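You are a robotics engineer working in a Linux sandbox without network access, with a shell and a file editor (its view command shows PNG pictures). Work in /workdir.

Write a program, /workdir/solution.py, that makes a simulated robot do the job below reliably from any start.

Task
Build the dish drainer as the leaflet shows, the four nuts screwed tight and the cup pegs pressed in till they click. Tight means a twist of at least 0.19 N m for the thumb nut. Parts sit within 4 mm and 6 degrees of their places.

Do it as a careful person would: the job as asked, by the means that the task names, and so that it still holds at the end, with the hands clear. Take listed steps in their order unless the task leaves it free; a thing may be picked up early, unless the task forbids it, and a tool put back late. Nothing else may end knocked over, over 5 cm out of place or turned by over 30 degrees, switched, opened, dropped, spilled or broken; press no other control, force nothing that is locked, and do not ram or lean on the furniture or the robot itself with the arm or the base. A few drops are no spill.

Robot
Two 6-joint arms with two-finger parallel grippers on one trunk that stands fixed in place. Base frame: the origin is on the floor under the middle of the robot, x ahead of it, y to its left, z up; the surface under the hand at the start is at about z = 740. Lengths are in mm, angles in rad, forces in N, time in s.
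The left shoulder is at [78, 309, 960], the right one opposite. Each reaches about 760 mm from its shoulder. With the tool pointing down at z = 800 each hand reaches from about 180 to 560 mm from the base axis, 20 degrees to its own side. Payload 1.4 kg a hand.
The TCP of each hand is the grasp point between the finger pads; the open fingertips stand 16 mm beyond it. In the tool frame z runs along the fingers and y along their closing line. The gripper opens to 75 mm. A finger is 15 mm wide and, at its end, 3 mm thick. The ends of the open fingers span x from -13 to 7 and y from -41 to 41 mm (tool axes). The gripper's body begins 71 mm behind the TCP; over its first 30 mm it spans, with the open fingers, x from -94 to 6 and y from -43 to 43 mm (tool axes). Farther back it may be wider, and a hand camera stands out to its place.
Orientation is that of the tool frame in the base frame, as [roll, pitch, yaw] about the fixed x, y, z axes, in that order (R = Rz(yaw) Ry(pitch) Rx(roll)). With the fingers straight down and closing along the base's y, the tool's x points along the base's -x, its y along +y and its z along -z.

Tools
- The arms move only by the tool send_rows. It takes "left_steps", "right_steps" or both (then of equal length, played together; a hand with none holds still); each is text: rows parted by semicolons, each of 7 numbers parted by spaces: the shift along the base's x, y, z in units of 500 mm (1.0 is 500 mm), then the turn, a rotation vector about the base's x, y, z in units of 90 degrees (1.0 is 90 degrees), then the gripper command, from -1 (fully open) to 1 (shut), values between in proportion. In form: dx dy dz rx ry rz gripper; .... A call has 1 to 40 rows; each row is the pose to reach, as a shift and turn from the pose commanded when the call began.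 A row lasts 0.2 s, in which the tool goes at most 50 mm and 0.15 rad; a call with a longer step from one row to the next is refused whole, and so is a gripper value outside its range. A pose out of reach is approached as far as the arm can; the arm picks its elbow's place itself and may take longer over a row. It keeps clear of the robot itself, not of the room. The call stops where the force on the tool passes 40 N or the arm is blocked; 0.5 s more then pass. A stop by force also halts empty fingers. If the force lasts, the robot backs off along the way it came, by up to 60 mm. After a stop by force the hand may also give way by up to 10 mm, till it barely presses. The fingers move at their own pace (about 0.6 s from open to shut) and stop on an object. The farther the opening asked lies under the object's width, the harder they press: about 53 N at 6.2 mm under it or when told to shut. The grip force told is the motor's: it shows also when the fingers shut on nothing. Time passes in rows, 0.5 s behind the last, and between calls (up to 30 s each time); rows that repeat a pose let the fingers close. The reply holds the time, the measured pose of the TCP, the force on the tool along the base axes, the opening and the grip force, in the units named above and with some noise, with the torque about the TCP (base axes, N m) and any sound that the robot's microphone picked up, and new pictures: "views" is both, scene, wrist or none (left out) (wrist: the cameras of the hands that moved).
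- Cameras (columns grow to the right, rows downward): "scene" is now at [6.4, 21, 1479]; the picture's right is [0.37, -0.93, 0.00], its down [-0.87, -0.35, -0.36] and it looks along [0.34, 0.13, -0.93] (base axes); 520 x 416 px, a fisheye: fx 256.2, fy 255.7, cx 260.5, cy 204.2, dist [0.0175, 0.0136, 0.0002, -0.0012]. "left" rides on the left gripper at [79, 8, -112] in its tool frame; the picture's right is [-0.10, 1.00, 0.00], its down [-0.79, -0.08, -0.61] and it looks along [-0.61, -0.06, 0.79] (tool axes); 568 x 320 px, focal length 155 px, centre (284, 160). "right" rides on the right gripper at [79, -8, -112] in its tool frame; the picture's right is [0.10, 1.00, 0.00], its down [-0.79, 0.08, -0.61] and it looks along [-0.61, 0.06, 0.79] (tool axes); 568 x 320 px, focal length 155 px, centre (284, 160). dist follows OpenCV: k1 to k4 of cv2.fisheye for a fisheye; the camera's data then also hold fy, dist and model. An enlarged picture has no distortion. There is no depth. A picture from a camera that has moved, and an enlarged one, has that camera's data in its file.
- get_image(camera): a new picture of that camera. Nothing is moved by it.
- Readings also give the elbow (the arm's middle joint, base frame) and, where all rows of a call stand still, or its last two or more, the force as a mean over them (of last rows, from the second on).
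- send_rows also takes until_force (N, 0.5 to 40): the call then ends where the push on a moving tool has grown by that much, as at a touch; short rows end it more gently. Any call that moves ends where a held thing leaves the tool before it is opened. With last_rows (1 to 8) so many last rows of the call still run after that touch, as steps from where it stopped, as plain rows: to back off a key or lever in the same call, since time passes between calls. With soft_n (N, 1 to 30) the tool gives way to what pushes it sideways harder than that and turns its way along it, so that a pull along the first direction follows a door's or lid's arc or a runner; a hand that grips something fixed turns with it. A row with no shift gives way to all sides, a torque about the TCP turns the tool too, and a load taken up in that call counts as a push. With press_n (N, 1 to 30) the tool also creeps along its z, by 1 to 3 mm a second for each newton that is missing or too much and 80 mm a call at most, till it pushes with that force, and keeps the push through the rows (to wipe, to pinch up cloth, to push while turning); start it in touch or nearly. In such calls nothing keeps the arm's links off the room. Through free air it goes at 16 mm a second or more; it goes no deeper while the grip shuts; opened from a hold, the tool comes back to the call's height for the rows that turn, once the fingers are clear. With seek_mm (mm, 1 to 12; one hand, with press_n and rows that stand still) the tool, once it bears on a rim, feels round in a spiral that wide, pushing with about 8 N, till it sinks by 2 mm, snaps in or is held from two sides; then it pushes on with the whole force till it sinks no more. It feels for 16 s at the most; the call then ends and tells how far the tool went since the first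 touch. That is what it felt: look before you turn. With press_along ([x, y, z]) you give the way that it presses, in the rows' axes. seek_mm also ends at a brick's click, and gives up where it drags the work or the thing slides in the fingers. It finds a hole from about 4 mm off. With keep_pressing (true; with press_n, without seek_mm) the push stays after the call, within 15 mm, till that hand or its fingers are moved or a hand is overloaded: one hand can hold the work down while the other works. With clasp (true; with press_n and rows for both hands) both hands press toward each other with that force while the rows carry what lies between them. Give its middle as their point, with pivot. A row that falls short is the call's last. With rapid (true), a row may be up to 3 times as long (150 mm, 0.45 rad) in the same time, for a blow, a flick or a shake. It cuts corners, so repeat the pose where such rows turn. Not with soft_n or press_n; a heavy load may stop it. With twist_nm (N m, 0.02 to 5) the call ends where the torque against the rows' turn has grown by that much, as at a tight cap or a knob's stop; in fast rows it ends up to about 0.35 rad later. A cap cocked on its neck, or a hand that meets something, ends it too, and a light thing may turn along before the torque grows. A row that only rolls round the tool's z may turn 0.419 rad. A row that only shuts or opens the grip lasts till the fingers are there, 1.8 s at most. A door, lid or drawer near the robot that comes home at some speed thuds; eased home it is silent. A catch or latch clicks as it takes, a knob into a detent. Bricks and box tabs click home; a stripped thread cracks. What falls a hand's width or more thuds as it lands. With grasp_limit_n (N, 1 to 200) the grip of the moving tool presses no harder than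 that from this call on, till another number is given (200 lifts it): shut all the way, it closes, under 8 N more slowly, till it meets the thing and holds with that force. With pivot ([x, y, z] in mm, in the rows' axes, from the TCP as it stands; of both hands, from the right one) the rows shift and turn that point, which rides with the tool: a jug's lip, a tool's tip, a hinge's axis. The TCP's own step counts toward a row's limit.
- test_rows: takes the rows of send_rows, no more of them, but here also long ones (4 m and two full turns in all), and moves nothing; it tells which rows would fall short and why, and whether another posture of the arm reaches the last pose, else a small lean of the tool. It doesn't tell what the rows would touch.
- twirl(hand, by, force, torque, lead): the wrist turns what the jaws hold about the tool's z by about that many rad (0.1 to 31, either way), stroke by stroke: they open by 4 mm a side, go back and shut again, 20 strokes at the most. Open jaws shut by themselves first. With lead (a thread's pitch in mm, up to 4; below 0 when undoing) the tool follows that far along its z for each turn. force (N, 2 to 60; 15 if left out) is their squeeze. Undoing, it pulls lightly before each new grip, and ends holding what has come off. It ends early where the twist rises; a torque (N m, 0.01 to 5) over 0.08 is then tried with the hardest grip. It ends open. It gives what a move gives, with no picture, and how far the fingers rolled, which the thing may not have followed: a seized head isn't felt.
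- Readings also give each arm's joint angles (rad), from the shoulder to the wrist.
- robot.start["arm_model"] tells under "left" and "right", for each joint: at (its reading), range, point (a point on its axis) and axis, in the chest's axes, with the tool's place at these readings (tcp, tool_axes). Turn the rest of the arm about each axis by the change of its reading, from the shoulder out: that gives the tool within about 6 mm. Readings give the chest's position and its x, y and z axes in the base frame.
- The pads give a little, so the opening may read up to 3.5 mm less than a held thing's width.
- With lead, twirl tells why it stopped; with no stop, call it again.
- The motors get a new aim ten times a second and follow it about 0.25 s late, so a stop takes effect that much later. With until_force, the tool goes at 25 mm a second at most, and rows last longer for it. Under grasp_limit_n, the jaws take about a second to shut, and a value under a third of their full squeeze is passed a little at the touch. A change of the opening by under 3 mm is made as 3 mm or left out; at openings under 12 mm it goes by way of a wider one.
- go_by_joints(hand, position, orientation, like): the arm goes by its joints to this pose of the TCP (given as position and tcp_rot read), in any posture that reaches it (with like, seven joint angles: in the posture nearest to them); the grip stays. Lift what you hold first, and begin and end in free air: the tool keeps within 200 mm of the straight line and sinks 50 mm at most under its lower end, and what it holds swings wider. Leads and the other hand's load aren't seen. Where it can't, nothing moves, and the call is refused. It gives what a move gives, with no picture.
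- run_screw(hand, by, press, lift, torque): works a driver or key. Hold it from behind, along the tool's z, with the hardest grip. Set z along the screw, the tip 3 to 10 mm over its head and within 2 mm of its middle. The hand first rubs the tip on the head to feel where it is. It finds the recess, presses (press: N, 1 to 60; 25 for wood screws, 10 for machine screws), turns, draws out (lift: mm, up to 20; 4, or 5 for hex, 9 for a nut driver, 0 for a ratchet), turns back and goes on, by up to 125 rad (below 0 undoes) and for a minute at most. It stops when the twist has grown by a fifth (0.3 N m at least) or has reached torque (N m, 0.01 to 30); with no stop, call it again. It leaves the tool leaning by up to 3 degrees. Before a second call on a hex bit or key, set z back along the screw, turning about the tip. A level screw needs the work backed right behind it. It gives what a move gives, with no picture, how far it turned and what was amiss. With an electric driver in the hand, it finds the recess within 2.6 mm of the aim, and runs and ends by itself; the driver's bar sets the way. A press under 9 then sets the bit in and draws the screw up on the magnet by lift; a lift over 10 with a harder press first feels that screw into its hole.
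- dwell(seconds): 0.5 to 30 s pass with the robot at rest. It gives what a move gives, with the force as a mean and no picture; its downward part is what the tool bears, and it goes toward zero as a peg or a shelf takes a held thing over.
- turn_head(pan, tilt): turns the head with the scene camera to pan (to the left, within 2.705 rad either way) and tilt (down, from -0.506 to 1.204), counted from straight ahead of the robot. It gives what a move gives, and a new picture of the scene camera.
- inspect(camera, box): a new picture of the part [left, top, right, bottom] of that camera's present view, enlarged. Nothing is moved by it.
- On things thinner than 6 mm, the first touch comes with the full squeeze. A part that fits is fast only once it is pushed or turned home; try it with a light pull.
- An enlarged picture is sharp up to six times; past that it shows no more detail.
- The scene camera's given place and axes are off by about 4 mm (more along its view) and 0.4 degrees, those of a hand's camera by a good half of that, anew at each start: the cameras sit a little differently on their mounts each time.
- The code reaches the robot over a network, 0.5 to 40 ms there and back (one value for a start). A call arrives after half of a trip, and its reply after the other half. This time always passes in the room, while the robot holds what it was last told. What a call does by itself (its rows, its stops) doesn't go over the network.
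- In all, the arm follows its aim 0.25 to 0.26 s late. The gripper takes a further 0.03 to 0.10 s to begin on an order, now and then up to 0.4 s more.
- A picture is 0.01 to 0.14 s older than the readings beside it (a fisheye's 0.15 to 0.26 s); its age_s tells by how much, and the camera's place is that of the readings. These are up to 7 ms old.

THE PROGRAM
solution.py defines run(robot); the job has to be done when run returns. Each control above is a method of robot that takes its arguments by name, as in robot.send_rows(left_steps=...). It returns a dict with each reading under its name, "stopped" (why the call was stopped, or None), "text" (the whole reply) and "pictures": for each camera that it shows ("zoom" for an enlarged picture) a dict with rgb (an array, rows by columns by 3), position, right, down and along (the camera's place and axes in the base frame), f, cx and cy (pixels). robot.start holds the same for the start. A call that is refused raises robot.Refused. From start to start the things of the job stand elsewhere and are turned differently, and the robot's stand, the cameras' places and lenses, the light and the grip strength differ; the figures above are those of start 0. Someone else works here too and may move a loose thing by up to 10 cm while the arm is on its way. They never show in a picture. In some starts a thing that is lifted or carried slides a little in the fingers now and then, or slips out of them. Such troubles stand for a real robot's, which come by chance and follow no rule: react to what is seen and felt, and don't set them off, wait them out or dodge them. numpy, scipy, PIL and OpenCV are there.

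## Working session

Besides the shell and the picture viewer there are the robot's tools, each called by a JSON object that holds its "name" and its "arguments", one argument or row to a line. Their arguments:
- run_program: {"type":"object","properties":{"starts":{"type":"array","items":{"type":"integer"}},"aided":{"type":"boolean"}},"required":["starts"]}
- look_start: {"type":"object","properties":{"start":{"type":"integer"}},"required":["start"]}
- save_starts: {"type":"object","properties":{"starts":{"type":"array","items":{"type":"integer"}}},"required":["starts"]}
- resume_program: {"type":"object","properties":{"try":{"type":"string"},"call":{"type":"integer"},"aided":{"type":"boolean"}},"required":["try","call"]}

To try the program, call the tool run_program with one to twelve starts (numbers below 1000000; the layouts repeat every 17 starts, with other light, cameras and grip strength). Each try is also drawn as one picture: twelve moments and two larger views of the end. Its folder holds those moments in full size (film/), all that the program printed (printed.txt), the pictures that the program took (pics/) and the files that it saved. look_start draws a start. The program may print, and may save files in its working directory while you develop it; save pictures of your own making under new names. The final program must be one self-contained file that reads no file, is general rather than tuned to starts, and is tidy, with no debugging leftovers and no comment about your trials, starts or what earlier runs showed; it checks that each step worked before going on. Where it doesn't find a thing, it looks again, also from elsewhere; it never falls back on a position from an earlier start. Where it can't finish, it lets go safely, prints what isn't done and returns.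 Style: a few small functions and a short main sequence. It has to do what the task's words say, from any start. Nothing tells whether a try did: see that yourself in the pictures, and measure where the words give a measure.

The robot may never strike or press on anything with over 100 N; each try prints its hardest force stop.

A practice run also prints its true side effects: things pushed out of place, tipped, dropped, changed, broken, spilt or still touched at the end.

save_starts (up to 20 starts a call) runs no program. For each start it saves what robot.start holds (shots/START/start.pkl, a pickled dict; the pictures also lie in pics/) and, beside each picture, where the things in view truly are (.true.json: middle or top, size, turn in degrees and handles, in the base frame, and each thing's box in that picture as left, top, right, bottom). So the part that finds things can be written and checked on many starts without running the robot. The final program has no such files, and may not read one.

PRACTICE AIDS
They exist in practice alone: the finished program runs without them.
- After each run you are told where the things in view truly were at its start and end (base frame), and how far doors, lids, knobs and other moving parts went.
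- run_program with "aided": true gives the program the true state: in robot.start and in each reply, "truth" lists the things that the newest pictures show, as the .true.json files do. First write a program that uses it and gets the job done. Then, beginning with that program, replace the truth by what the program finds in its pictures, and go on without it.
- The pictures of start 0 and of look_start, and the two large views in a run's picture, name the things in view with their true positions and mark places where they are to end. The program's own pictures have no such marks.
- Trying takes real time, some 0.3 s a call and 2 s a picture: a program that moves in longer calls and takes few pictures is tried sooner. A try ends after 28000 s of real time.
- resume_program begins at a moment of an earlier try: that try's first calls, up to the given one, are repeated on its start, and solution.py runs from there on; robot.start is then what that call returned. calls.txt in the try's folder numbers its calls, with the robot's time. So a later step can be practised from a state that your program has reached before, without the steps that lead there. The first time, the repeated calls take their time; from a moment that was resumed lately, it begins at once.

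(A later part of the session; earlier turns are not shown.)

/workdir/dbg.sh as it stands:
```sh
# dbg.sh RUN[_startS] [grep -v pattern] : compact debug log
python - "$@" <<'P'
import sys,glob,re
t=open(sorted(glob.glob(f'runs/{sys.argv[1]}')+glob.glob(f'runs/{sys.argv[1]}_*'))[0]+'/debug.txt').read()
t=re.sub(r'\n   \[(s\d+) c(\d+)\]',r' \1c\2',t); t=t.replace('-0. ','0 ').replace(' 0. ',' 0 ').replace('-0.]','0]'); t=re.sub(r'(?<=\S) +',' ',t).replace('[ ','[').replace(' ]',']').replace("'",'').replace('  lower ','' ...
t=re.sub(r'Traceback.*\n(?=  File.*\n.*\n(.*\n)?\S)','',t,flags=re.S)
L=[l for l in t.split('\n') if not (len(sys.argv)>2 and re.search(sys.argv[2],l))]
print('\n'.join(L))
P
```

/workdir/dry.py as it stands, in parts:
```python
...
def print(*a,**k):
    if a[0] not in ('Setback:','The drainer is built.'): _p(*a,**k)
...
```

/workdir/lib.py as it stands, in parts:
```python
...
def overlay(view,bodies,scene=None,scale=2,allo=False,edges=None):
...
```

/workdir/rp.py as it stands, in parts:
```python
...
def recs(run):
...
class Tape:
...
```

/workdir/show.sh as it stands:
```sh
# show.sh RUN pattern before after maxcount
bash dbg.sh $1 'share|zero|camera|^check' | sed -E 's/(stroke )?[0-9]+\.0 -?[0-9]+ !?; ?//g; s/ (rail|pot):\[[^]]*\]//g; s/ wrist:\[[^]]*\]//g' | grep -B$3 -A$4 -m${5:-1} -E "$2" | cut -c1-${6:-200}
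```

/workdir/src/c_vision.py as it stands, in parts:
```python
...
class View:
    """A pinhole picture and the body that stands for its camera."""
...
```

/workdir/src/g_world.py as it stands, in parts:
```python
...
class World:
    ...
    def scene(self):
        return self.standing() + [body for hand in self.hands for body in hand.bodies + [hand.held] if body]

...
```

```bash
cd /workdir && cat sh.py rp.py ts.py; python sh.py 052_start51 163 164 -z; cat src/c_vision.py
```

```text
import sys,glob,cv2,numpy as np
# sh.py RUN n n n  -> v/a.png (stack of snaps), -g gamma, -z only zoom panels
a=[x for x in sys.argv[2:] if x[0]!='-']; d=sorted(glob.glob(f'runs/{sys.argv[1]}')+glob.glob(f'runs/{sys.argv[1]}_*'))[0]; P=[]
for n in a:
    im=cv2.imread(f'{d}/s{int(n):03d}.jpg')
    ps=[im] if im.shape[0]!=320 else [im[:,i:i+568] for i in range(0,im.shape[1],568)]
    P+=ps[-1:] if '-z' in sys.argv else ps
if '-g' in sys.argv: P=[(255*(p/255.)**.55).astype(np.uint8) for p in P]
h=max(p.shape[0] for p in P); w=max(p.shape[1] for p in P); c=2 if len(P)<=4 or w>600 or ('-z' not in sys.argv) else 3
M=np.zeros((h*((len(P)+c-1)//c),w*c,3),np.uint8)
for k,p in enumerate(P): M[k//c*h:k//c*h+p.shape[0],k%c*w:k%c*w+p.shape[1]]=p
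cv2.imwrite('v/a.png',M)
# replay of recorded looks: exec after lib.py.  recs(run) -> list; play(rec, fn=None, before=None)
import sys
K=np.array([1,1,1,1e3,1e3,1e3])
def debug(*a,**k): pass
LAST=[]
def snap(views,bodies,world,tag=''): LAST[:]=[views,bodies,world]
for _c in (Body,Solid,Hand,World): setattr(sys.modules['__main__'],_c.__name__,_c)
Body.__setstate__=lambda s,d:s.__dict__.update(d,solids=SHAPES.get(d['kind'],[]))
NAMES={'rail':('drainer rail',10),'nut':('thumb nut',7),'tall hoop':('tall hoop',61),'low hoop':('low hoop',43.5),'peg':('cup peg',50),'pot':('cutlery pot',40),'divider':('pot divider',50),'base':('drainer base',21),'hoop holder':('hoop holder',17),'peg holder':('peg holder',10)}
def recs(run):
    d=glob.glob(f'/workdir/runs/{run}*')[0]; ix=d+'/sums.pkl'
    if not os.path.exists(ix): pickle.dump({int(cv2.imread(f).sum(dtype=np.int64)):f for f in glob.glob(d+'/pics/*.png')},open(ix,'wb'))
    sums=pickle.load(open(ix,'rb')); out=[]; f=open(d+'/looks.pkl','rb')
    while True:
        try: name,call,shot,blob,tape=pickle.load(f)
        except EOFError: return out
        w,args=pickle.loads(blob); part=args[0].held if name=='sight' else args[1]
        out.append(dict(run=run,name=name,call=call,shot=shot,blob=blob,tape=tape,sums=sums,kind=part.kind,wide=name=='sight' and args[2],parent=(args[1] if name=='sight' else part.parent) and (args[1] if name=='sight' else part.parent).kind))
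class Tape:
    Refused=KeyError
    def __init__(s,rec):
        s.q=[{**r,'pictures':{n:{**p,'rgb':cv2.imread(rec['sums'][p['rgb']])[...,::-1].copy()} for n,p in r['pictures'].items()}} for r in rec['tape']]; s.all=list(s.q)
    def send_rows(s,**k): return s.all[0]
    def inspect(s,**k):
        z=s.all[1:]; s.n=getattr(s,'n',-1)+1; return z[min(s.n,len(z)-1)]
def play(rec,before=None):
    world,args=pickle.loads(rec['blob']); t=Tape(rec); hand=args[0]; part=hand.held if rec['name']=='sight' else args[1]
    for o in world.hands+[world]: o.robot=t
    if before: before(world,hand,part)
    try: globals()[rec['name']](world,*args); err=None
    except Trouble as e: err=str(e)
    return world,hand,part,err,[x for r in t.all for x in r.get('truth') or []]
def error(world,part,truth):
    n,h=NAMES[part.kind]; c=apply(part.pose,(0,0,h)); P=[t for t in truth if t['name']==n]; B=[t for t in truth if t['name']=='drainer base']
    if not P: return None
    t=min(P,key=lambda t:norm(c-t['centre']))
    if B and world.base in LAST[1] and part is not world.base:
        return apply(inv(world.base.pose),c)-apply(inv(on_table(*B[0]['centre'][:2],np.radians(B[0]['yaw']))),t['centre'])
    return np.array([np.nan,np.nan,c[2]-t['centre'][2]])
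def shot(name='v/a.png'):
    views,bodies,world=LAST; im=np.hstack([overlay(v,bodies,world.scene(),1) for v in views])
    if name: cv2.imwrite(name,im[...,::-1])
    return im
exec(open('lib.py').read()); exec(open('rp.py').read())
SL=[]
def debug(*a,**k):
    if a and a[0]=='  slide': SL.append(a[1])
runs=sys.argv[2:]; kinds=sys.argv[1]
for run in runs:
  prev=None
  for r in recs(run):
    first=r['wide'] and prev is not None and prev['name']=='look_at'; prev=r
    if not first or not re.search(kinds,r['kind']): continue
    out=[]
    for s,th in ((0,0),(6,0),(12,0),(8,.08)):
        def before(w,h,p): p.put(shifted(turned(p.pose,th*h.pose[:3,1],h.pinch.place),s*UP),h.pinch)
        w,h,p,e,t=play(r,before); foot=p.place-h.camera.place
        if s==0: foot0=foot; E=error(w,p,t); out.append(f'{SL[-1].round(0) if SL else 0} z{E[2]:.0f} |')
        else: out.append('ERR' if e else f'{norm((foot-foot0)[:2]):.0f}/{(foot-foot0)[2]:.0f}')
    print(run[-2:],r['shot'],r['kind'],*out)
# ---------------------------------------------------------------- matching the shapes to pictures

class Body:
    """Something with a pose: on its own, or riding on a parent."""

    def __init__(self, kind, local, parent=None):
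        self.kind, self.solids = kind, SHAPES.get(kind, [])
        self.local, self.parent = local, parent

    @property
    def pose(self):
        return self.local if self.parent is None else self.parent.pose @ self.local

    @property
    def place(self):
        return self.pose[:3, 3]

    def put(self, pose, parent=None):
        self.local, self.parent = (pose if parent is None else inv(parent.pose) @ pose), parent

    def rides_on(self, other):
        return self is other or (self.parent is not None and self.parent.rides_on(other))


def camera_pose(picture):
    axes = np.column_stack([picture["right"], picture["down"], picture["along"]])
    return frame(picture["position"], Rotation.from_matrix(axes).as_matrix())


TINT = np.array([[1 / 3, 1 / 3, 1 / 3], [1.5, 0, -1.5], [-1, 2, -1]])


def tint(rgb):
    """Log brightness and two hue measures, weighted so that shadows count for little."""
    return np.log(np.asarray(rgb, np.float32) + 12) @ TINT.T.astype(np.float32)


PAINT_TINT = tint(list(COLOURS.values()))


class View:
    """A pinhole picture and the body that stands for its camera."""

    def __init__(self, picture, camera):
        self.camera, self.rgb = camera, picture["rgb"]
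        self.f, self.centre = picture["f"], np.array([picture["cx"], picture["cy"]]) - 0.5
        self.size = np.array(self.rgb.shape[1::-1])
        self.smooth = cv2.GaussianBlur(self.rgb.astype(np.float32), (0, 0), 0.7)

    def project(self, points):
        p = apply(inv(self.camera.pose), points)
        return self.centre + self.f * p[..., :2] / np.maximum(p[..., 2:], 1e-3), p[..., 2]

    def rays(self, pixels):
        xy = (np.asarray(pixels, float) - self.centre) / self.f
        return unit(np.concatenate([xy, np.ones_like(xy[..., :1])], -1)) @ self.camera.pose[:3, :3].T

    def at_height(self, pixels, z):
        d, o = self.rays(pixels), self.camera.place
        return o + d * (z - o[2]) / d[..., 2:]

    def holds(self, pixels, margin=2):
        return ((pixels > margin) & (pixels < self.size - 1 - margin)).all(-1)

    def sample(self, pixels):
        p = pixels.astype(np.float32)
        return cv2.remap(self.smooth, p[..., 0], p[..., 1], cv2.INTER_LINEAR, borderMode=cv2.BORDER_REPLICATE)


def cast(bodies, origin, rays):
    """Distance and paint of the first thing that each ray meets."""
    depth, paint = np.full(len(rays), 1e5), np.full(len(rays), PAINT["table"])
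    for body in bodies:
        T = inv(body.pose)
        o, d = apply(T, origin), rays @ T[:3, :3].T
        for solid in body.solids:
            v = solid.centre - o
            near = np.nonzero(v @ v - (d @ v) ** 2 < solid.radius ** 2)[0]
            if not len(near):
                continue
            rate = d[near] @ solid.planes[:, :3].T + 1e-12
            t = -(solid.planes[:, :3] @ o + solid.planes[:, 3]) / rate
            enter, leave = np.where(rate < 0, t, -1e9).max(1), np.where(rate > 0, t, 1e9).min(1)
            hit = (enter < leave) & (enter > 0) & (enter < depth[near])
            depth[near[hit]], paint[near[hit]] = enter[hit], solid.paint
    return depth, paint


def outline(body, view, spacing):
    """Points along the outlines of a body's solids, about spacing pixels apart, with the way the outline runs."""
    T = body.pose
    eye = apply(inv(T), view.camera.place)
    ends, paints = [np.zeros((0, 2, 3))], []
    for solid in body.solids:
        if solid.traced:
            front = (solid.planes[:, :3] @ eye + solid.planes[:, 3] > 0)[solid.faces]
            e = solid.ends[front[:, 0] != front[:, 1]]
            wrong_way = np.cross(e[:, 1] - e[:, 0], e[:, 0] - eye) @ (solid.centre - eye) > 0
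            e[wrong_way] = e[wrong_way, ::-1]
            ends.append(e)
            paints += [solid.paint] * len(e)
    ends = np.concatenate(ends)
    run = ends[:, 1] - ends[:, 0]
    length = np.cumsum(np.r_[0, norm(run) * view.f / norm(ends.mean(1) - eye) / spacing])
    marks = np.arange(0.5, length[-1])
    i = np.searchsorted(length, marks) - 1
    points = ends[i, 0] + run[i] * ((marks - length[i]) / np.diff(length)[i])[:, None]
    return apply(T, points), unit(run[i]) @ T[:3, :3].T, np.array(paints, int)[i]


class Edges:
    """The stretches of a body's outline that a view should show, and the change of colour across each."""

    def __init__(self, body, view, scene, spacing=4.0):
        self.body, self.view = body, view
        points, run, paint = outline(body, view, spacing)
        pixels, depth = view.project(points)
        keep = (depth > 20) & view.holds(pixels)
        points, run, paint, pixels = points[keep], run[keep], paint[keep], pixels[keep]
        across = unit(view.project(points + 0.2 * run)[0] - pixels)[:, ::-1] * (1, -1)
        eye = view.camera.place
        depth, seen = cast(scene, eye, view.rays(np.vstack([pixels + k * across for k in (-0.5, 0.5, 2.5)])))
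        depth, seen, distance = depth.reshape(3, -1), seen.reshape(3, -1), norm(points - eye)
        keep = ((seen[0] == paint) & (seen[1] != paint) & (seen[1] == seen[2]) & (depth[0] > distance - 12)
                & (depth[1] > distance - 2.5 * distance / view.f - 1))
        change = PAINT_TINT[seen[1]] - PAINT_TINT[paint]
        keep &= norm(change) > 0.3
        self.points, self.across, self.change = apply(inv(body.pose), points[keep]), across[keep], change[keep]
        self.per_mm = view.f / distance[keep]

    def pixels(self):
        return self.view.project(apply(self.body.pose, self.points))[0]

    def responses(self, reach):
        """How well the picture shows the expected change of colour, at offsets across the outline."""
        offsets = np.arange(-reach - 2, reach + 2.5)
        self.start = self.pixels()
        self.colours = self.view.sample(self.start[:, None] + offsets[:, None] * self.across[:, None])
        tints = tint(self.colours)
        step = tints[:, 2:] - tints[:, :-2]
        along = np.einsum("nkc,nc->nk", step, unit(self.change))
        return along * np.clip(along / (norm(step) + 1e-3), 0, 1) / norm(self.change)[:, None]

    def match(self, reach):
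        """Finds the picture's edge near each point, to a fraction of a pixel."""
        if not len(self.points):
            self.found, self.good = np.zeros((0, 2)), np.zeros(0, bool)
            return
        response = self.responses(reach)
        inner, rows = response[:, 1:-1], np.arange(len(response))
        peak = (inner >= response[:, :-2]) & (inner >= response[:, 2:])
        score = np.where(peak, np.minimum(inner, 0.5), 0) / (1 + (np.arange(-reach, reach + 1) / (reach + 1)) ** 2)
        k = score.argmax(1)
        near = self.colours[rows[:, None], k[:, None] + np.arange(5)]
        rise = np.maximum(np.einsum("nkc,nc->nk", np.diff(near, axis=1), unit(near[:, 4] - near[:, 0])), 0) ** 2
        offset = k - reach + rise @ np.arange(-1.5, 2) / (rise.sum(1) + 1e-6)
        self.found, self.good = self.start + offset[:, None] * self.across, score[rows, k] > 0.1

    def misses(self):
        return ((self.found - self.pixels()) * self.across).sum(1)

    def slopes(self, body):
        """How the points move across the outline, in pixels, when a body is nudged."""
        sign = self.body.rides_on(body) - self.view.camera.rides_on(body)
        if not sign:
            return np.zeros((len(self.points), 6))
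        world, C, B = apply(self.body.pose, self.points), self.view.camera.pose, body.pose
        p = apply(inv(C), world)
        push = np.c_[self.across, -(self.across * p[:, :2]).sum(1) / p[:, 2]] * (self.view.f / p[:, 2:])
        push = sign * push @ C[:3, :3].T @ B[:3, :3]
        return np.c_[push, np.cross(apply(inv(B), world), push)]


def best_nudge(view, traced, body, steps, scene, blur=1.5, spacing=4.0):
    """Moves a body by that one of the steps which lays the outlines best on the view's edges.
    An outline counts the more, the farther the steps move it."""
    edges = [Edges(b, view, scene, spacing) for b in traced]
    points = np.vstack([apply(e.body.pose, e.points) for e in edges])
    across, change = np.vstack([e.across for e in edges]), np.vstack([e.change for e in edges])
    if len(points) < 6:
        return
    tints = cv2.GaussianBlur(tint(view.rgb), (0, 0), blur)
    slope = np.concatenate(np.gradient(tints, axis=(1, 0)), axis=2) * 2.5 * blur
    moves = np.tile(np.eye(4), (len(steps), 1, 1))
    moves[:, :3, :3], moves[:, :3, 3] = rot(steps[:, 3:]), steps[:, :3]
    moves = body.pose @ moves @ inv(body.pose)
    to_camera = inv(view.camera.pose) @ (np.linalg.inv(moves) if view.camera.rides_on(body) else moves)
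    p = points @ to_camera[:, :3, :3].transpose(0, 2, 1) + to_camera[:, None, :3, 3]
    pixels = view.centre + view.f * p[..., :2] / np.maximum(p[..., 2:], 1)
    u, v = np.moveaxis(np.clip(pixels.round(), 0, view.size - 1).astype(int), -1, 0)
    want = (across[:, :, None] * change[:, None] / norm(change)[:, None, None] ** 2).reshape(-1, 6)
    travel = np.ptp((pixels * across).sum(-1), axis=0)
    weight = np.minimum(travel, 0.6 * np.percentile(travel, 97)) ** 2
    score = (np.clip(np.einsum("snk,nk->sn", slope[v, u], want), -0.2, 0.6) * view.holds(pixels)) @ weight
    score *= 1 - 0.04 * norm(steps / (abs(steps).max(0) + 1e-9))
    body.local = nudged(body.local, steps[score.argmax()])


def lattice(*spans):
    """Steps on a grid: for each of the six numbers (reach, count), or 0."""
    return np.array(list(itertools.product(*[np.linspace(-s[0], s[0], s[1]) if s else [0.0] for s in spans])))


def loose(body, *spreads):
    """Says how far (mm and rad, in its own axes) a body may lie from where it is now believed to be."""
    return body, body.local, np.ravel(spreads)


def fit(views, traced, slack, scene, reaches=(6, 3, 2), spacing=4.0):
    """Moves the loose bodies in slack till the outlines of the traced bodies lie on the edges in the views.
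    Each outline may also be a little too wide or narrow. Returns the share of each that was found,
    and how firmly the pictures fix the first loose body."""
    free, believed, spreads = zip(*slack)
    stiffness = 1 / np.maximum(np.concatenate([*spreads, [0.25] * len(traced)]), 1e-6) ** 2
    for reach in reaches:
        edges = [Edges(body, view, scene, spacing) for view in views for body in traced]
        spans = [round(reach * np.sqrt(max(e.per_mm.sum() / (len(e.points) + 1), 1))) for e in edges]
        for e, span in zip(edges, spans):
            e.match(span)
        spans = np.repeat(spans, [len(e.points) for e in edges])
        good = np.concatenate([e.good for e in edges])
        rough = np.concatenate([0.5 + 0.15 * e.per_mm for e in edges])
        for width in np.maximum(spans * np.array([[0.6], [0.4], [0.25], [0.15]]), rough):
            miss = np.concatenate([e.misses() for e in edges])
            J = np.vstack([np.column_stack([e.slopes(b) for b in free] + [e.per_mm * (e.body is b) for b in traced])
                           for e in edges])
            weighted = J.T * (good * 0.12 / rough ** 2 / (1 + (miss / width) ** 2) ** 2)
            pull = np.concatenate([gap(body.local, T) for body, T in zip(free, believed)] + [np.zeros(len(traced))])
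            step = np.linalg.solve(weighted @ J + np.diag(stiffness), weighted @ miss + stiffness * pull)
            for body, part in zip(free, step[:-len(traced)].reshape(-1, 6)):
                body.local = nudged(body.local, part)
    share = {}
    for body in traced:
        hits = np.concatenate([e.good & (abs(e.misses()) < 1 + 0.5 * e.per_mm) for e in edges if e.body is body])
        share[body] = hits.sum() / max(len(hits), 8)
    return share, (weighted @ J)[:6, :6]
```

View /workdir/v/a.png

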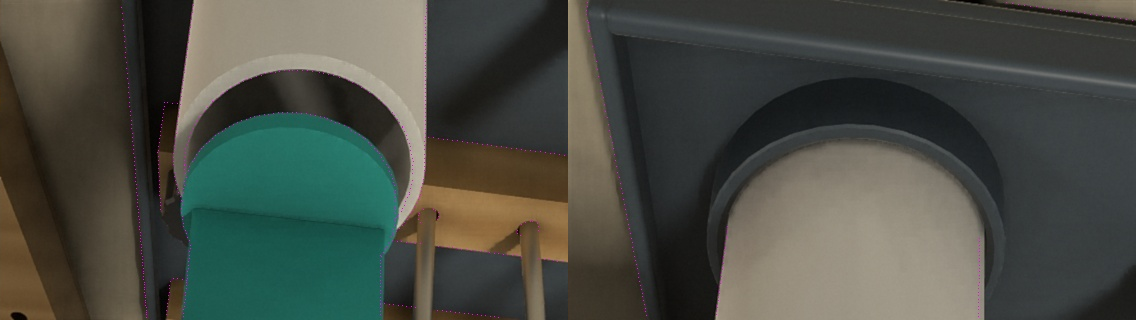

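```bash
cd /workdir && cat lib.py | head -20; cat > t1.py <<'E'
exec(open('lib.py').read()); exec(open('rp.py').read())
R=[r for r in recs('052_start51') if r['shot']==164][0]
t=Tape(R); ims=[p['rgb'] for r in t.all for p in r['pictures'].values()]
w,args=pickle.loads(R['blob']); h=args[0]
vs=[View(p,h.camera) for r in t.all for p in r['pictures'].values()]
for v,r in zip(vs,t.all): pass
print([i.shape for i in ims])
o=[overlay(v,[h.held],w.scene(),1) for v in vs[:2]]
cv2.imwrite('v/a.png',np.hstack(o)[...,::-1])
E
python t1.py
```

```text
import glob, pickle, os
for _f in sorted(glob.glob('/workdir/src/[a-z]_*.py')):
    exec(compile(open(_f).read(),_f,'exec'))
from PIL import Image
np.set_printoptions(precision=2,suppress=True,linewidth=170)
def load(run):
    return pickle.load(open(glob.glob(f'/workdir/runs/{run}*')[0]+'/log.pkl','rb'))
def readpose(r,h): return frame(r[h+'_position'],Rotation.from_euler('xyz',r[h+'_tcp_rot']).as_matrix())
def overlay(view,bodies,scene=None,scale=2,allo=False,edges=None):
    im=cv2.resize(view.rgb,None,fx=scale,fy=scale,interpolation=cv2.INTER_CUBIC)
    def dots(px,col):
        for p in px:
            x,y=((p+0.5)*scale-0.5).round().astype(int)
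            if 0<=x<im.shape[1] and 0<=y<im.shape[0]: im[y,x]=col; 
    for b in bodies:
        if allo:
            for s in b.solids:
                old=s.traced; s.traced=True
            P,_,_=outline(b,view,2.0); px,d=view.project(P); dots(px[d>20],(255,0,255))
        else:
[(320, 568, 3), (320, 568, 3), (320, 568, 3)]
```

View /workdir/v/a.png

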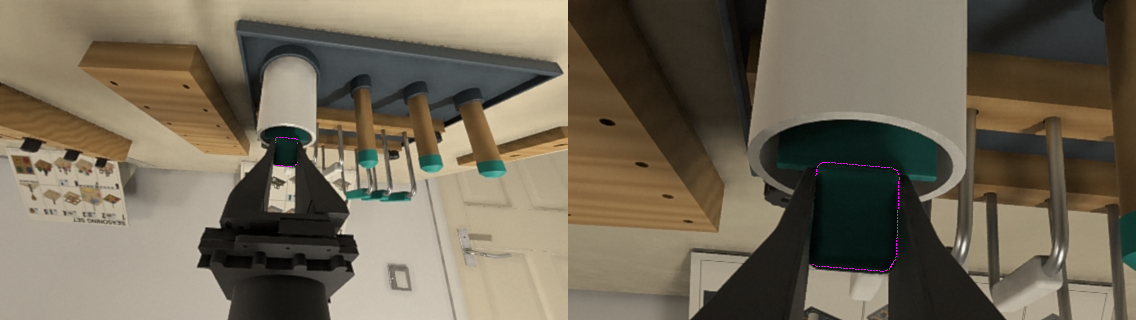

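```bash
cd /workdir && bash show.sh 052_start66 "^shift" 0 8 1 200; echo ...;  bash show.sh 052_start66 "SETBACK something" 12 40 1 200
```

```text
shift [-120. 20. 0.] base 0.1957270610518635
  look {base: 0.94} base:[3.5 1.8 0 0 0 0.8] s21c273
  TRUE base stand [5.4 0.8 -21.] tilt 0 
  look {base: 0.89} base:[1.4 0 0 0 0 2.7] s22c277
  TRUE base stand [4. 0.8 -21.] tilt 0 
  there rim [-1. 1.6 4.1] [-0.1 -0.2 -0.3 5.1 0.1 -2.5]
  pulled base [5.6 -3.5 1.7] 4.0 [-118.5 19.5 0.7]
  look {base: 0.91} base:[-3.2 0.9 0 0 0 -8.7] s23c294
  TRUE base stand [3.7 0.5 -21.] tilt 0 
...
  turns 5.94 base [-0.7 0 0 0 0 1.8]
look {nut: 0.85, base: 0.99, rail: 0.98} base:[0 -0.7 0 0 0 -0.6] nut:[0.5 0 -0.7 1.6 -21.3 -0.2] s104c1227
  TRUE nut stand [6.1 5.1 -0.9] tilt 0 rel [0.6 0.6 -0.9]
  turns 6.07 base [0 -0.7 0 0 0 -0.6]
CHECKPOINT nut0 1228
CHECKPOINT tall_hoop 1228
shift [0 -60. 0.] base 3.3365631835989955
  look {base: 0.61, rail: 0.63} base:[0.4 -3.3 0 0 0 -15.8] s105c1236
  TRUE base stand [6.1 6.7 -21.] tilt 0 
  look {base: 0.57, rail: 0.39} base:[-0.4 -2.2 0 0 0 -5.6] s106c1243
  TRUE base stand [6.5 8.9 -21.] tilt 0 
  touch [-0.3 0.6 9.8] 2.3307764656951804
SETBACK something is in the way of the right hand [<lambda>, build, do_step, slide_aside, drag, approach, come_down] 1249
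find hoop holder 0.37 [490.2 -194.6 740.] s107c1265
CHECKPOINT tall_hoop 1265
shift [-30. -70. 0.] base 1.268168805595427
  look {base: 0.6, rail: 1.0} base:[1. 4.2 0 0 0 20.8] s108c1271
  TRUE base stand [5.6 4.6 -21.] tilt 0 
  look {base: 0.57, rail: 1.0} base:[-0.4 0.5 0 0 0 0.1] s109c1277
  TRUE base stand [6. 4.1 -21.] tilt 0 
  there rim [-0.7 -0.6 -0.5] [-0.1 -0.1 -0.4 2.3 2.5 1.9]
  pulled base [3.1 4.8 -0.1] 3.8 [-29.6 -67.3 0.5]
  look {base: 0.64, rail: 1.0} base:[7.7 -8.8 0 0 0 35.] s110c1295
  TRUE base stand [3.3 0.1 -19.] tilt 1 
CHECKPOINT tall_hoop3 1295
plan tall hoop 0.5175715096338503 right [511.2 -194.4 745.] [-85. 38. 8.8]
  look {tall hoop: 1.0, hoop holder: 0.98} hoop holder:[-0.7 1.1 0 0 0 -0.9] tall hoop:[0.4 0.2 0 1.2 -7.1 -0.7] s111c1301
  TRUE tall hoop stand [9.4 1.8 0] tilt 0 
  look {tall hoop: 0.96, hoop holder: 0.95} hoop holder:[-0.4 1. 0 0 0 2.5] tall hoop:[0.3 0 0.1 1.5 -3.9 -0.8] s112c1308
  TRUE tall hoop stand [9.1 2.8 0.1] tilt 0 
  there tall hoop [-0.4 -0.2 0.6] [0.5 -0.8 0 7.5 2. 2.1]
STOPPED stopped in row 7 (right hand): the held thing left the tool; the commanded pose is now the measured one
SETBACK the tall hoop is not in the right hand [<lambda>, build, do_step, add_part, carry, take, go, slide, glide, _logged, send] 1317
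find hoop holder 0.3 [489.3 -195.3 740.] s113c1332
find hoop holder 0.0 [489.3 -195.3 740.] s114c1337
find hoop holder 0.1 [486.1 -200. 740.] s115c1346
find hoop holder 0.0 [486.1 -200. 740.] s116c1353
find hoop holder 0.0 [486.1 -200. 740.] s117c1360
find hoop holder 0.0 [486.1 -200. 740.] s118c1367
find hoop holder 0.0 [486.1 -200. 740.] s119c1375
find hoop holder 0.0 [486.1 -200. 740.] s120c1381
find hoop holder 0.01 [594.8 -124.2 740.] s121c1388
find hoop holder 0.07 [614.6 -191.2 740.] s122c1394
find hoop holder 0.12 [489.9 -192.5 740.] s123c1401
find hoop holder 0.12 [568.2 -197.4 740.] s124c1407
find hoop holder 0.01 [542.1 412.7 740.] s125c1414
CHECKPOINT tall_hoop 1414
shift [0. 0 0.] base inf
CHECKPOINT tall_hoop3 1414
SETBACK no tall hoop is to be found [<lambda>, build, do_step, add_part] 1414
find hoop holder 0.3 [489.3 -195.1 740.] s126c1427
find hoop holder 0.02 [504.3 279.5 740.] s127c1432
find hoop holder 0.12 [486.5 -199.8 740.] s128c1441
```

View /workdir/runs/052_start66/film.png

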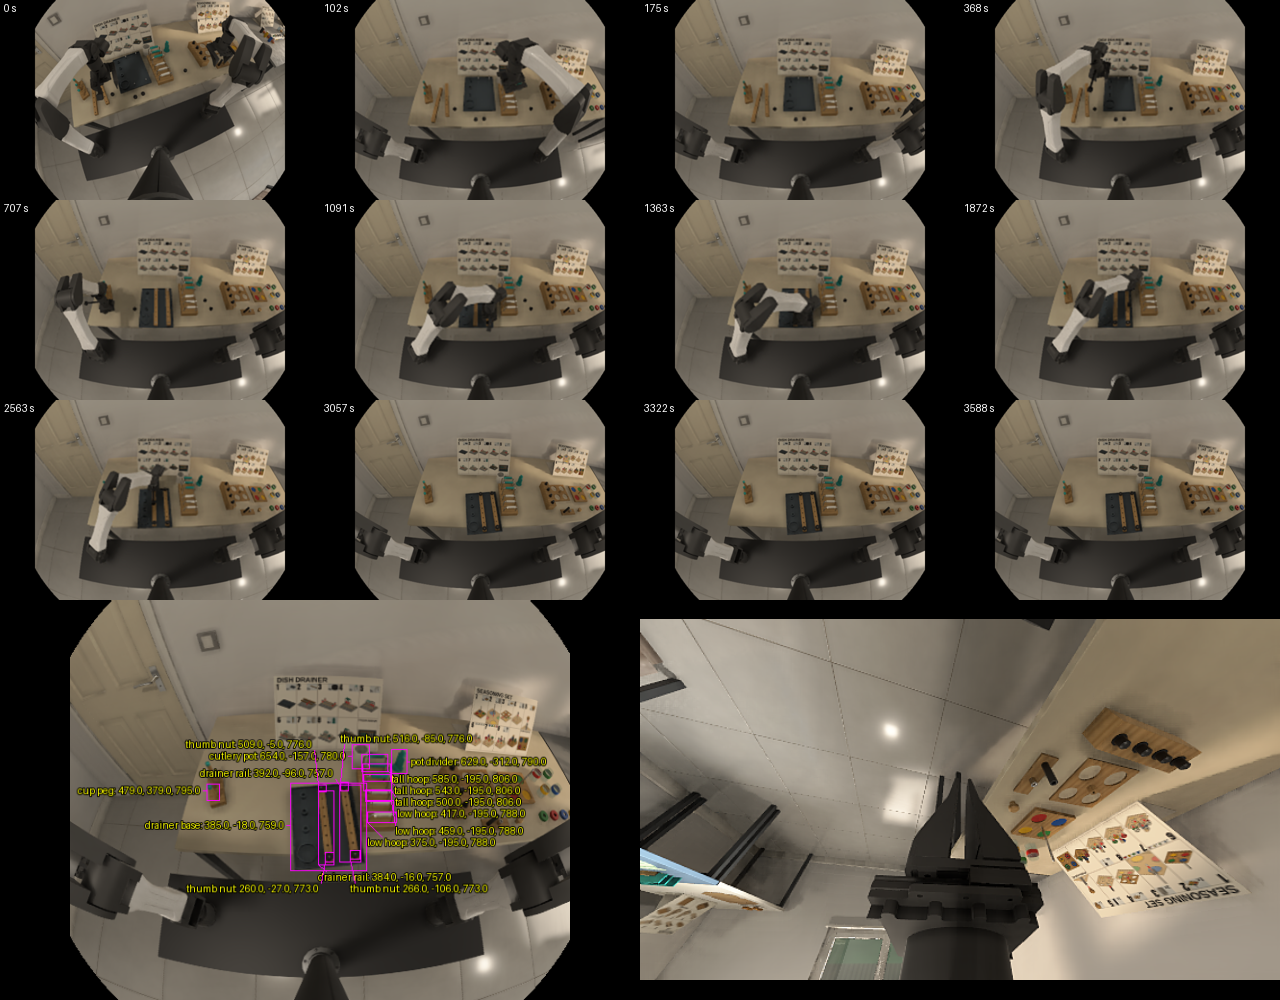

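```bash
cd /workdir && grep -l "left the tool\|is not in the" runs/0[3-5]*/debug.txt | while read f; do echo $f $(grep -h "is not in the" $f | cut -c1-150); done; cat src/e_survey.py; grep -h -E "(find|check) (hoop|peg) holder" runs/052*/debug.txt | awk '{print $1,$2,$4}' | sort | uniq -c | awk '{printf "%s %s %s(%s); ",$2,$3,$4,$1}'; python sh.py 052_start66 0 113
```

```text
runs/041_start1/debug.txt SETBACK the tall hoop is not in the right hand ['<lambda>', 'build', 'add_part', 'carry', 'take', 'go', 'slide', 'glide', '_logged', 'send'] 1006 SETBACK the tall hoop is not in the right hand ['<lambda>', 'build', 'add_part', 'carry', 'take', 'go', 'slide', 'glide', '_logged', 'send'] 1104
runs/041_start3/debug.txt SETBACK the tall hoop is not in the right hand ['<lambda>', 'get_ready', 'survey', 'park', 'move', 'go', 'slide', 'glide', '_logged', 'send'] 1273
runs/043_start36/debug.txt SETBACK the tall hoop is not in the right hand ['<lambda>', 'build', 'add_part', 'carry', 'take', 'go', 'slide', 'glide', '_logged', 'send'] 1020 SETBACK the tall hoop is not in the right hand ['<lambda>', 'build', 'add_part', 'carry', 'take', 'set_opening', '_logged', 'send'] 1228
runs/043_start38/debug.txt SETBACK the tall hoop is not in the right hand ['<lambda>', 'build', 'add_part', 'carry', 'take', 'go', 'slide', 'glide', '_logged', 'send'] 1111
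runs/043_start39/debug.txt SETBACK the tall hoop is not in the right hand ['<lambda>', 'build', 'add_part', 'carry', 'give', 'travel', 'move', 'swing', 'glide', '_logged', 'send
runs/043_start50/debug.txt SETBACK the nut is not in the right hand ['<lambda>', 'build', 'add_part', 'carry', 'take', 'set_opening', '_logged', 'send'] 831 SETBACK the nut is not in the right hand ['<lambda>', 'build', 'add_part', 'carry', 'take', 'set_opening', '_logged', 'send'] 870
runs/046_start1/debug.txt RESULT low hoop depth 5 lean 22 N 14 FAILED the low hoop is not in the right hand
runs/046_start13/debug.txt
runs/046_start2/debug.txt
runs/046_start4/debug.txt
runs/052_start56/debug.txt SETBACK the tall hoop is not in the right hand ['<lambda>', 'build', 'do_step', 'add_part', 'carry', 'take', 'go', 'slide', 'glide', '_logged', 'send'
runs/052_start66/debug.txt SETBACK the tall hoop is not in the right hand ['<lambda>', 'build', 'do_step', 'add_part', 'carry', 'take', 'go', 'slide', 'glide', '_logged', 'send'
# ---------------------------------------------------------------- finding things on the table

CELL, MAP_CORNER, MAP_SIZE = 2.0, np.array([1000.0, 750.0]), (450, 750)
MAP = np.dstack([*(MAP_CORNER[:, None, None] - CELL * np.indices(MAP_SIZE)), np.full(MAP_SIZE, TABLE_Z)])


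def blur(image, mm):
    return cv2.GaussianBlur(image.astype(np.float32), (0, 0), mm / CELL)


def top_view(views):
    """Views from one eye, merged into one that looks straight down and evenly lit. Its pixels are the map's cells."""
    rgb, best = np.zeros(MAP.shape, np.float32), np.zeros(MAP_SIZE)
    for view in views:
        pixels, depth = view.project(MAP)
        inside = np.minimum(pixels, view.size - 1 - pixels).min(-1) * (depth > 0)
        better = inside > best
        rgb[better], best[better] = view.sample(pixels)[better], inside[better]
    tints = tint(rgb)
    tints -= np.median(tints[(best > 0) & (abs(MAP[..., :2] - (520, 0)) < (190, 450)).all(-1)], axis=0)
    plain = (norm(tints[..., 1:]) < 0.2) & (tints[..., 0] > -0.6) & (best > 0)
    tints -= blur(tints * plain[..., None], 60) / (blur(plain, 60)[..., None] + 0.02)
    tints[best == 0] = 0
    rgb = np.exp((tints + PAINT_TINT[PAINT["table"]]) @ np.linalg.inv(TINT).T) - 12
    eye = views[0].camera.place
    cy, cx = (MAP_CORNER - eye[:2]) / CELL + 0.5
    camera = Body("camera", frame(eye, [[0, -1, 0], [-1, 0, 0], [0, 0, -1]]))
    return View({"rgb": rgb.clip(0, 255).astype(np.uint8), "f": (eye[2] - TABLE_Z) / CELL, "cx": cx, "cy": cy}, camera)


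def paint_masks(top):
    bright, warm, green = np.moveaxis(tint(top.rgb) - PAINT_TINT[PAINT["table"]], -1, 0)
    grey = (abs(warm + 0.15) < 0.3) & (abs(green) < 0.25)
    ridge, dent = [cv2.morphologyEx(bright, kind, np.ones((9, 9), np.uint8)) for kind in (cv2.MORPH_TOPHAT, cv2.MORPH_BLACKHAT)]
    masks = {"teal": (warm < -0.8) & (green > 0.4), "wood": warm > 0.3,
             "tray": (warm < -0.3) & (green < 0.3) & (bright < -0.2), "black": grey & (bright < -0.7),
             "white": grey & (ridge > 0.1) & (bright > -0.1), "shade": grey & (bright < -0.1),
             "pit": (bright < -0.7) & (dent > 0.15), "table": (abs(warm) < 0.2) & (abs(green) < 0.2) & (bright > -0.7)}
    return {PAINT[name]: mask for name, mask in masks.items()}


def cells_of(points):
    cells = np.clip((MAP_CORNER - points[..., :2]) / CELL + 0.5, 0, np.array(MAP_SIZE) - 1).astype(int)
    return cells[..., 0], cells[..., 1]


def fill(image, pixels, value):
    cv2.fillConvexPoly(image, cv2.convexHull((pixels.clip(-3000, 3000) * 16).astype(np.int32)), value, shift=4)


def distance_to(mask):
    return cv2.distanceTransform((~mask).astype(np.uint8), cv2.DIST_L2, 5).clip(0, 1e4) * CELL


def covered(top, bodies):
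    """The pixels behind some bodies."""
    mask = np.zeros(MAP_SIZE, np.uint8)
    for body in bodies:
        for solid in body.solids:
            pixels, depth = top.project(apply(body.pose, solid.corners))
            if depth.min() > 1:
                fill(mask, pixels, 1)
    return mask > 0


def extent(bodies):
    return np.vstack([apply(body.pose, solid.corners) for body in bodies for solid in body.solids])


def probes(family, paints):
    """Groups of points of one paint that the bodies show from above; last, points of the table around them."""
    points = extent(family)
    x, y = np.linspace(points.min(0) - 14, points.max(0) + 14, 90).T[:2]
    eye = np.array([x.mean(), y.mean(), 20000])
    rays = unit(corners(x, y, [TABLE_Z]) - eye)
    depth, paint = cast(family, eye, rays)
    hits = eye + rays * np.minimum(depth, eye[2] - TABLE_Z)[:, None]
    clear = ndimage.distance_transform_edt((depth > 9e4).reshape(90, 90), (x[1] - x[0], y[1] - y[0])).ravel()
    wanted = (clear == 0) | (abs(clear - 12) < 4)
    groups = [(p, hits[wanted & (paint == p) & ((hits[:, 2] > TABLE_Z + 60) == high)]) for p in paints for high in (True, False)]
    return [(p, np.random.default_rng(0).permutation(points)[:32]) for p, points in groups if len(points)]


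def paint_score(top, masks, groups, turn, shifts):
    """How well the probes lie on pixels of their paints, once turned and then shifted in each of some ways."""
    eye, shares = top.camera.place, []
    for paint, points in groups:
        points = points @ turn.T - eye
        cells = cells_of(eye[:2] + (shifts[:, None, :2] + points[:, :2]) * (TABLE_Z - eye[2]) / points[:, 2:])
        shares.append(masks[paint][cells].mean(1))
    return np.mean(shares[:-1], 0) * (0.4 + 0.6 * shares[-1])


def likely_moves(top, masks, groups, count):
    """The moves over the table that lay the probes best on their paints."""
    paint, points = groups[0]
    anchor, middle = points[norm(points - points.mean(0)).argmin()], groups[-1][1].mean(0)
    places = top.at_height(np.random.default_rng(0).permutation(np.argwhere(masks[paint] == 1))[:2500, ::-1], anchor[2])
    turns = [rz(yaw) for yaw in np.radians(np.arange(0, 360, 5))]
    score = np.array([paint_score(top, masks, groups, R, places - R @ anchor) for R in turns])
    middles, moves = np.array([places + R @ (middle - anchor) for R in turns]), []
    score[(np.minimum(*[norm(middles - shoulder(hand)) for hand in SIDE]) > 850) | (abs(middles[..., 1]) > 660)] = 0
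    while len(moves) < count and score.max(initial=0) > 0.3:
        i, j = np.unravel_index(score.argmax(), score.shape)
        moves.append(frame(places[j] - turns[i] @ anchor, turns[i]))
        score[norm(middles - middles[i, j]) < 20] = 0
    return moves


def sliding(body, mm, rad):
    """The slack of a body that lies on the table."""
    level = abs(body.pose[2, :3])
    return loose(body, mm * (1 - level), rad * level * (body.kind not in ROUND))


def find(top, body, family, known, anywhere):
    """Looks for a body, with all that rides on it, where the known bodies leave room: anywhere, or only where
    it was. Returns how well it fits."""
    hidden = distance_to(covered(top, known)) < 3
    masks = {paint: np.where(hidden, 0.6, mask) for paint, mask in paint_masks(top).items()}
    trials, scene = [(0.0, body.local)], known + family
    start = body.local = on_table(0, 0) if anywhere else body.local
    groups = probes(family, masks)
    yaws = {"base": (0, 180), "divider": (0, 36, 72, 108, 144)}.get(body.kind, (0,))
    for move, yaw in itertools.product(likely_moves(top, masks, groups, 6), yaws) if anywhere else [(np.eye(4), 0)]:
        body.local = move @ start @ frame(rotation=rz(np.radians(yaw)))
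        turn = 0 if body.kind in ROUND else (0.06, 7)
        best_nudge(top, family, body, lattice((12, 9), (12, 9), 0, 0, 0, turn), scene, spacing=3)
        share, _ = fit([top], family, [sliding(body, 8, 0.3)], scene, (3, 2, 2), 2)
        done = body.local @ inv(start)
        score = paint_score(top, masks, groups, done[:3, :3], done[None, :3, 3])[0]
        trials.append((score * np.mean(list(share.values())), body.local))
    quality, body.local = max(trials, key=lambda trial: trial[0])
    return quality


def unexplained(top, known):
    """The pixels that show neither bare table nor a known body."""
    masks, bright = paint_masks(top), tint(top.rgb)[..., 0]
    busy = (abs(bright - blur(bright, 4)) > 0.1) | masks[PAINT["wood"]] | masks[PAINT["teal"]]
    return busy & (distance_to(covered(top, known)) > 14)


def clutter_heights(top, busy):
    """How high something unknown may stand on each cell. The largest such thing ahead is the leaflet, which leans back."""
    solid = distance_to(distance_to(busy) > 45) > 45
    solid, wall = distance_to(distance_to(~solid) > 14) < 16, MAP[..., 0] > 900
    blobs = ndimage.label(solid & ~wall)[0]
    leaflet = blobs == 1 + np.bincount(blobs[abs(MAP[..., 1]) < 300], minlength=2)[1:].argmax()
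    heights, standing = np.full(MAP_SIZE, TABLE_Z, np.float32), solid | wall
    for height in range(10, 290, 10):
        heights[standing] = TABLE_Z + height + 10
        standing &= (solid | wall)[cells_of(top.at_height(top.project(MAP + height * UP)[0], TABLE_Z))]
        standing &= ~leaflet | (CELL * np.cumsum(leaflet[::-1], 0)[::-1] > 0.42 * height)
    return heights


check hoop 0.3(1); check hoop 0.39(1); check hoop 0.4(1); check hoop 0.42(3); check hoop 0.43(1); check hoop 0.46(2); check hoop 0.47(1); check hoop 0.5(2); check hoop 0.55(5); check hoop 0.66(1); check hoop 0.67(1); check hoop 0.68(4); check hoop 0.72(1); check peg 0.44(1); check peg 0.45(3); check peg 0.56(1); check peg 0.6(2); check peg 0.61(5); check peg 0.62(1); check peg 0.63(3); check peg 0.64(4); check peg 0.66(1); check peg 0.67(2); check peg 0.7(1); check peg 0.72(1); check peg 0.74(2); check peg 0.83(1); find hoop 0.0(19); find hoop 0.01(7); find hoop 0.02(5); find hoop 0.03(6); find hoop 0.04(2); find hoop 0.07(4); find hoop 0.09(1); find hoop 0.1(1); find hoop 0.11(3); find hoop 0.12(5); find hoop 0.13(3); find hoop 0.14(2); find hoop 0.17(2); find hoop 0.3(3); find hoop 0.31(1); find hoop 0.34(1); find hoop 0.37(1); find hoop 0.38(1); find hoop 0.45(2); find hoop 0.46(2); find hoop 0.47(4); find hoop 0.51(1); find hoop 0.53(1); find peg 0.63(1); find peg 0.64(4); find peg 0.66(1); find peg 0.67(1); find peg 0.69(1); find peg 0.74(2); find peg 0.75(1); find peg 0.77(1); 
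```

View /workdir/v/a.png

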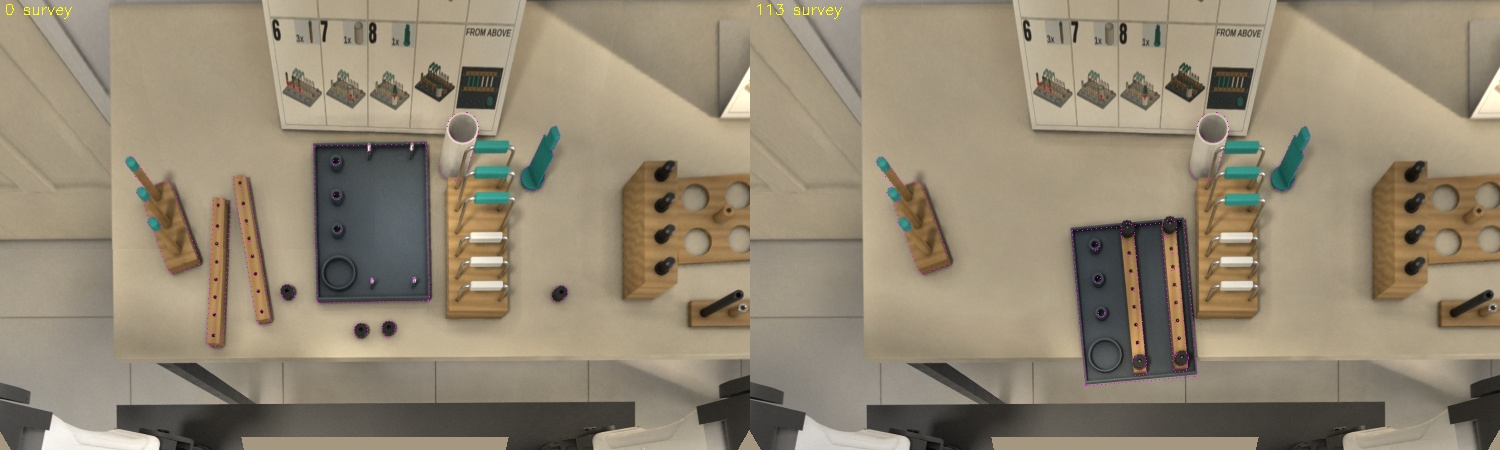

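```bash
cd /workdir && ls; sed -n 20,60p lib.py; ls runs/052_start66/pics | head -24
```

```text
arm0.py
arm1.py
ba.py
bak_041
bak_043
dbg.sh
debug.txt
dev.py
dev2.py
dev3.py
dry.py
dryall.sh
exp1.py
exp10.py
exp11.py
exp12.py
exp2.py
exp20.py
exp21.py
exp22.py
exp3.py
exp30.py
exp31.py
exp32.py
exp33.py
exp4.py
exp5.py
exp6.py
exp7.py
exp8.py
exp9.py
jl.py
kin.py
lib.py
looks.pkl
meas.py
mk.sh
mont.py
pegs.py
pegs2.py
pics
probe.npy
rp.py
runs
sh.py
shots
show.sh
solution.py
src
start0
sub.py
t1.py
t10.py
t11.py
t12.py
t13.py
t14.py
t15.py
t16.py
t17.py
t2.py
t20.py
t21.py
t22.py
t23.py
t24.py
t25.py
t3.py
t30.py
t31.py
t4.py
t5.py
t6.py
t7.py
t8.py
t9.py
ts.py
v
x1.py
        else:
            e=Edges(b,view,scene or bodies,1.5); dots(e.pixels(),(255,0,255))
    return im
def grid(ims,cols,out):
    h=max(i.shape[0] for i in ims);w=max(i.shape[1] for i in ims)
    M=np.zeros((h*((len(ims)+cols-1)//cols),w*cols,3),np.uint8)
    for k,i in enumerate(ims): M[(k//cols)*h:(k//cols)*h+i.shape[0],(k%cols)*w:(k%cols)*w+i.shape[1]]=i
    Image.fromarray(M).save(out)
def hand_bodies(T,opening):
    tool=Body('palm',T)
    return [tool,Body('finger+',frame((0,opening/2,0)),tool),Body('finger-',frame((0,-opening/2,0)),tool)]
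def truth_scene(things):
    out=[]
    for t in things:
        k={'drainer base':'base','drainer rail':'rail','cutlery pot':'pot','pot divider':'divider','thumb nut':'nut','cup peg':'peg'}.get(t['name'],t['name'])
        out.append(Body(k,frame((*t['centre'][:2],t['foot_top_z'][0]),rz(np.radians(t['yaw'])))))
    return out
import sys, json
def debug(*a,**k): pass
def snap(*a,**k): pass
for _c in (Body,Solid,Hand,World): setattr(sys.modules['__main__'],_c.__name__,_c)
def picture(d,n):
    f=glob.glob(f'{d}/pics/{n:03d}_*.png')[0]; p=json.load(open(f[:-3]+'json')); p['rgb']=np.array(Image.open(f).convert('RGB')); return p
000_left.json
000_left.png
000_right.json
000_right.png
000_scene.json
000_scene.png
009_scene.json
009_scene.png
010_zoom.json
010_zoom.png
011_zoom.json
011_zoom.png
012_zoom.json
012_zoom.png
013_zoom.json
013_zoom.png
014_zoom.json
014_zoom.png
015_zoom.json
015_zoom.png
016_zoom.json
016_zoom.png
017_zoom.json
017_zoom.png
```

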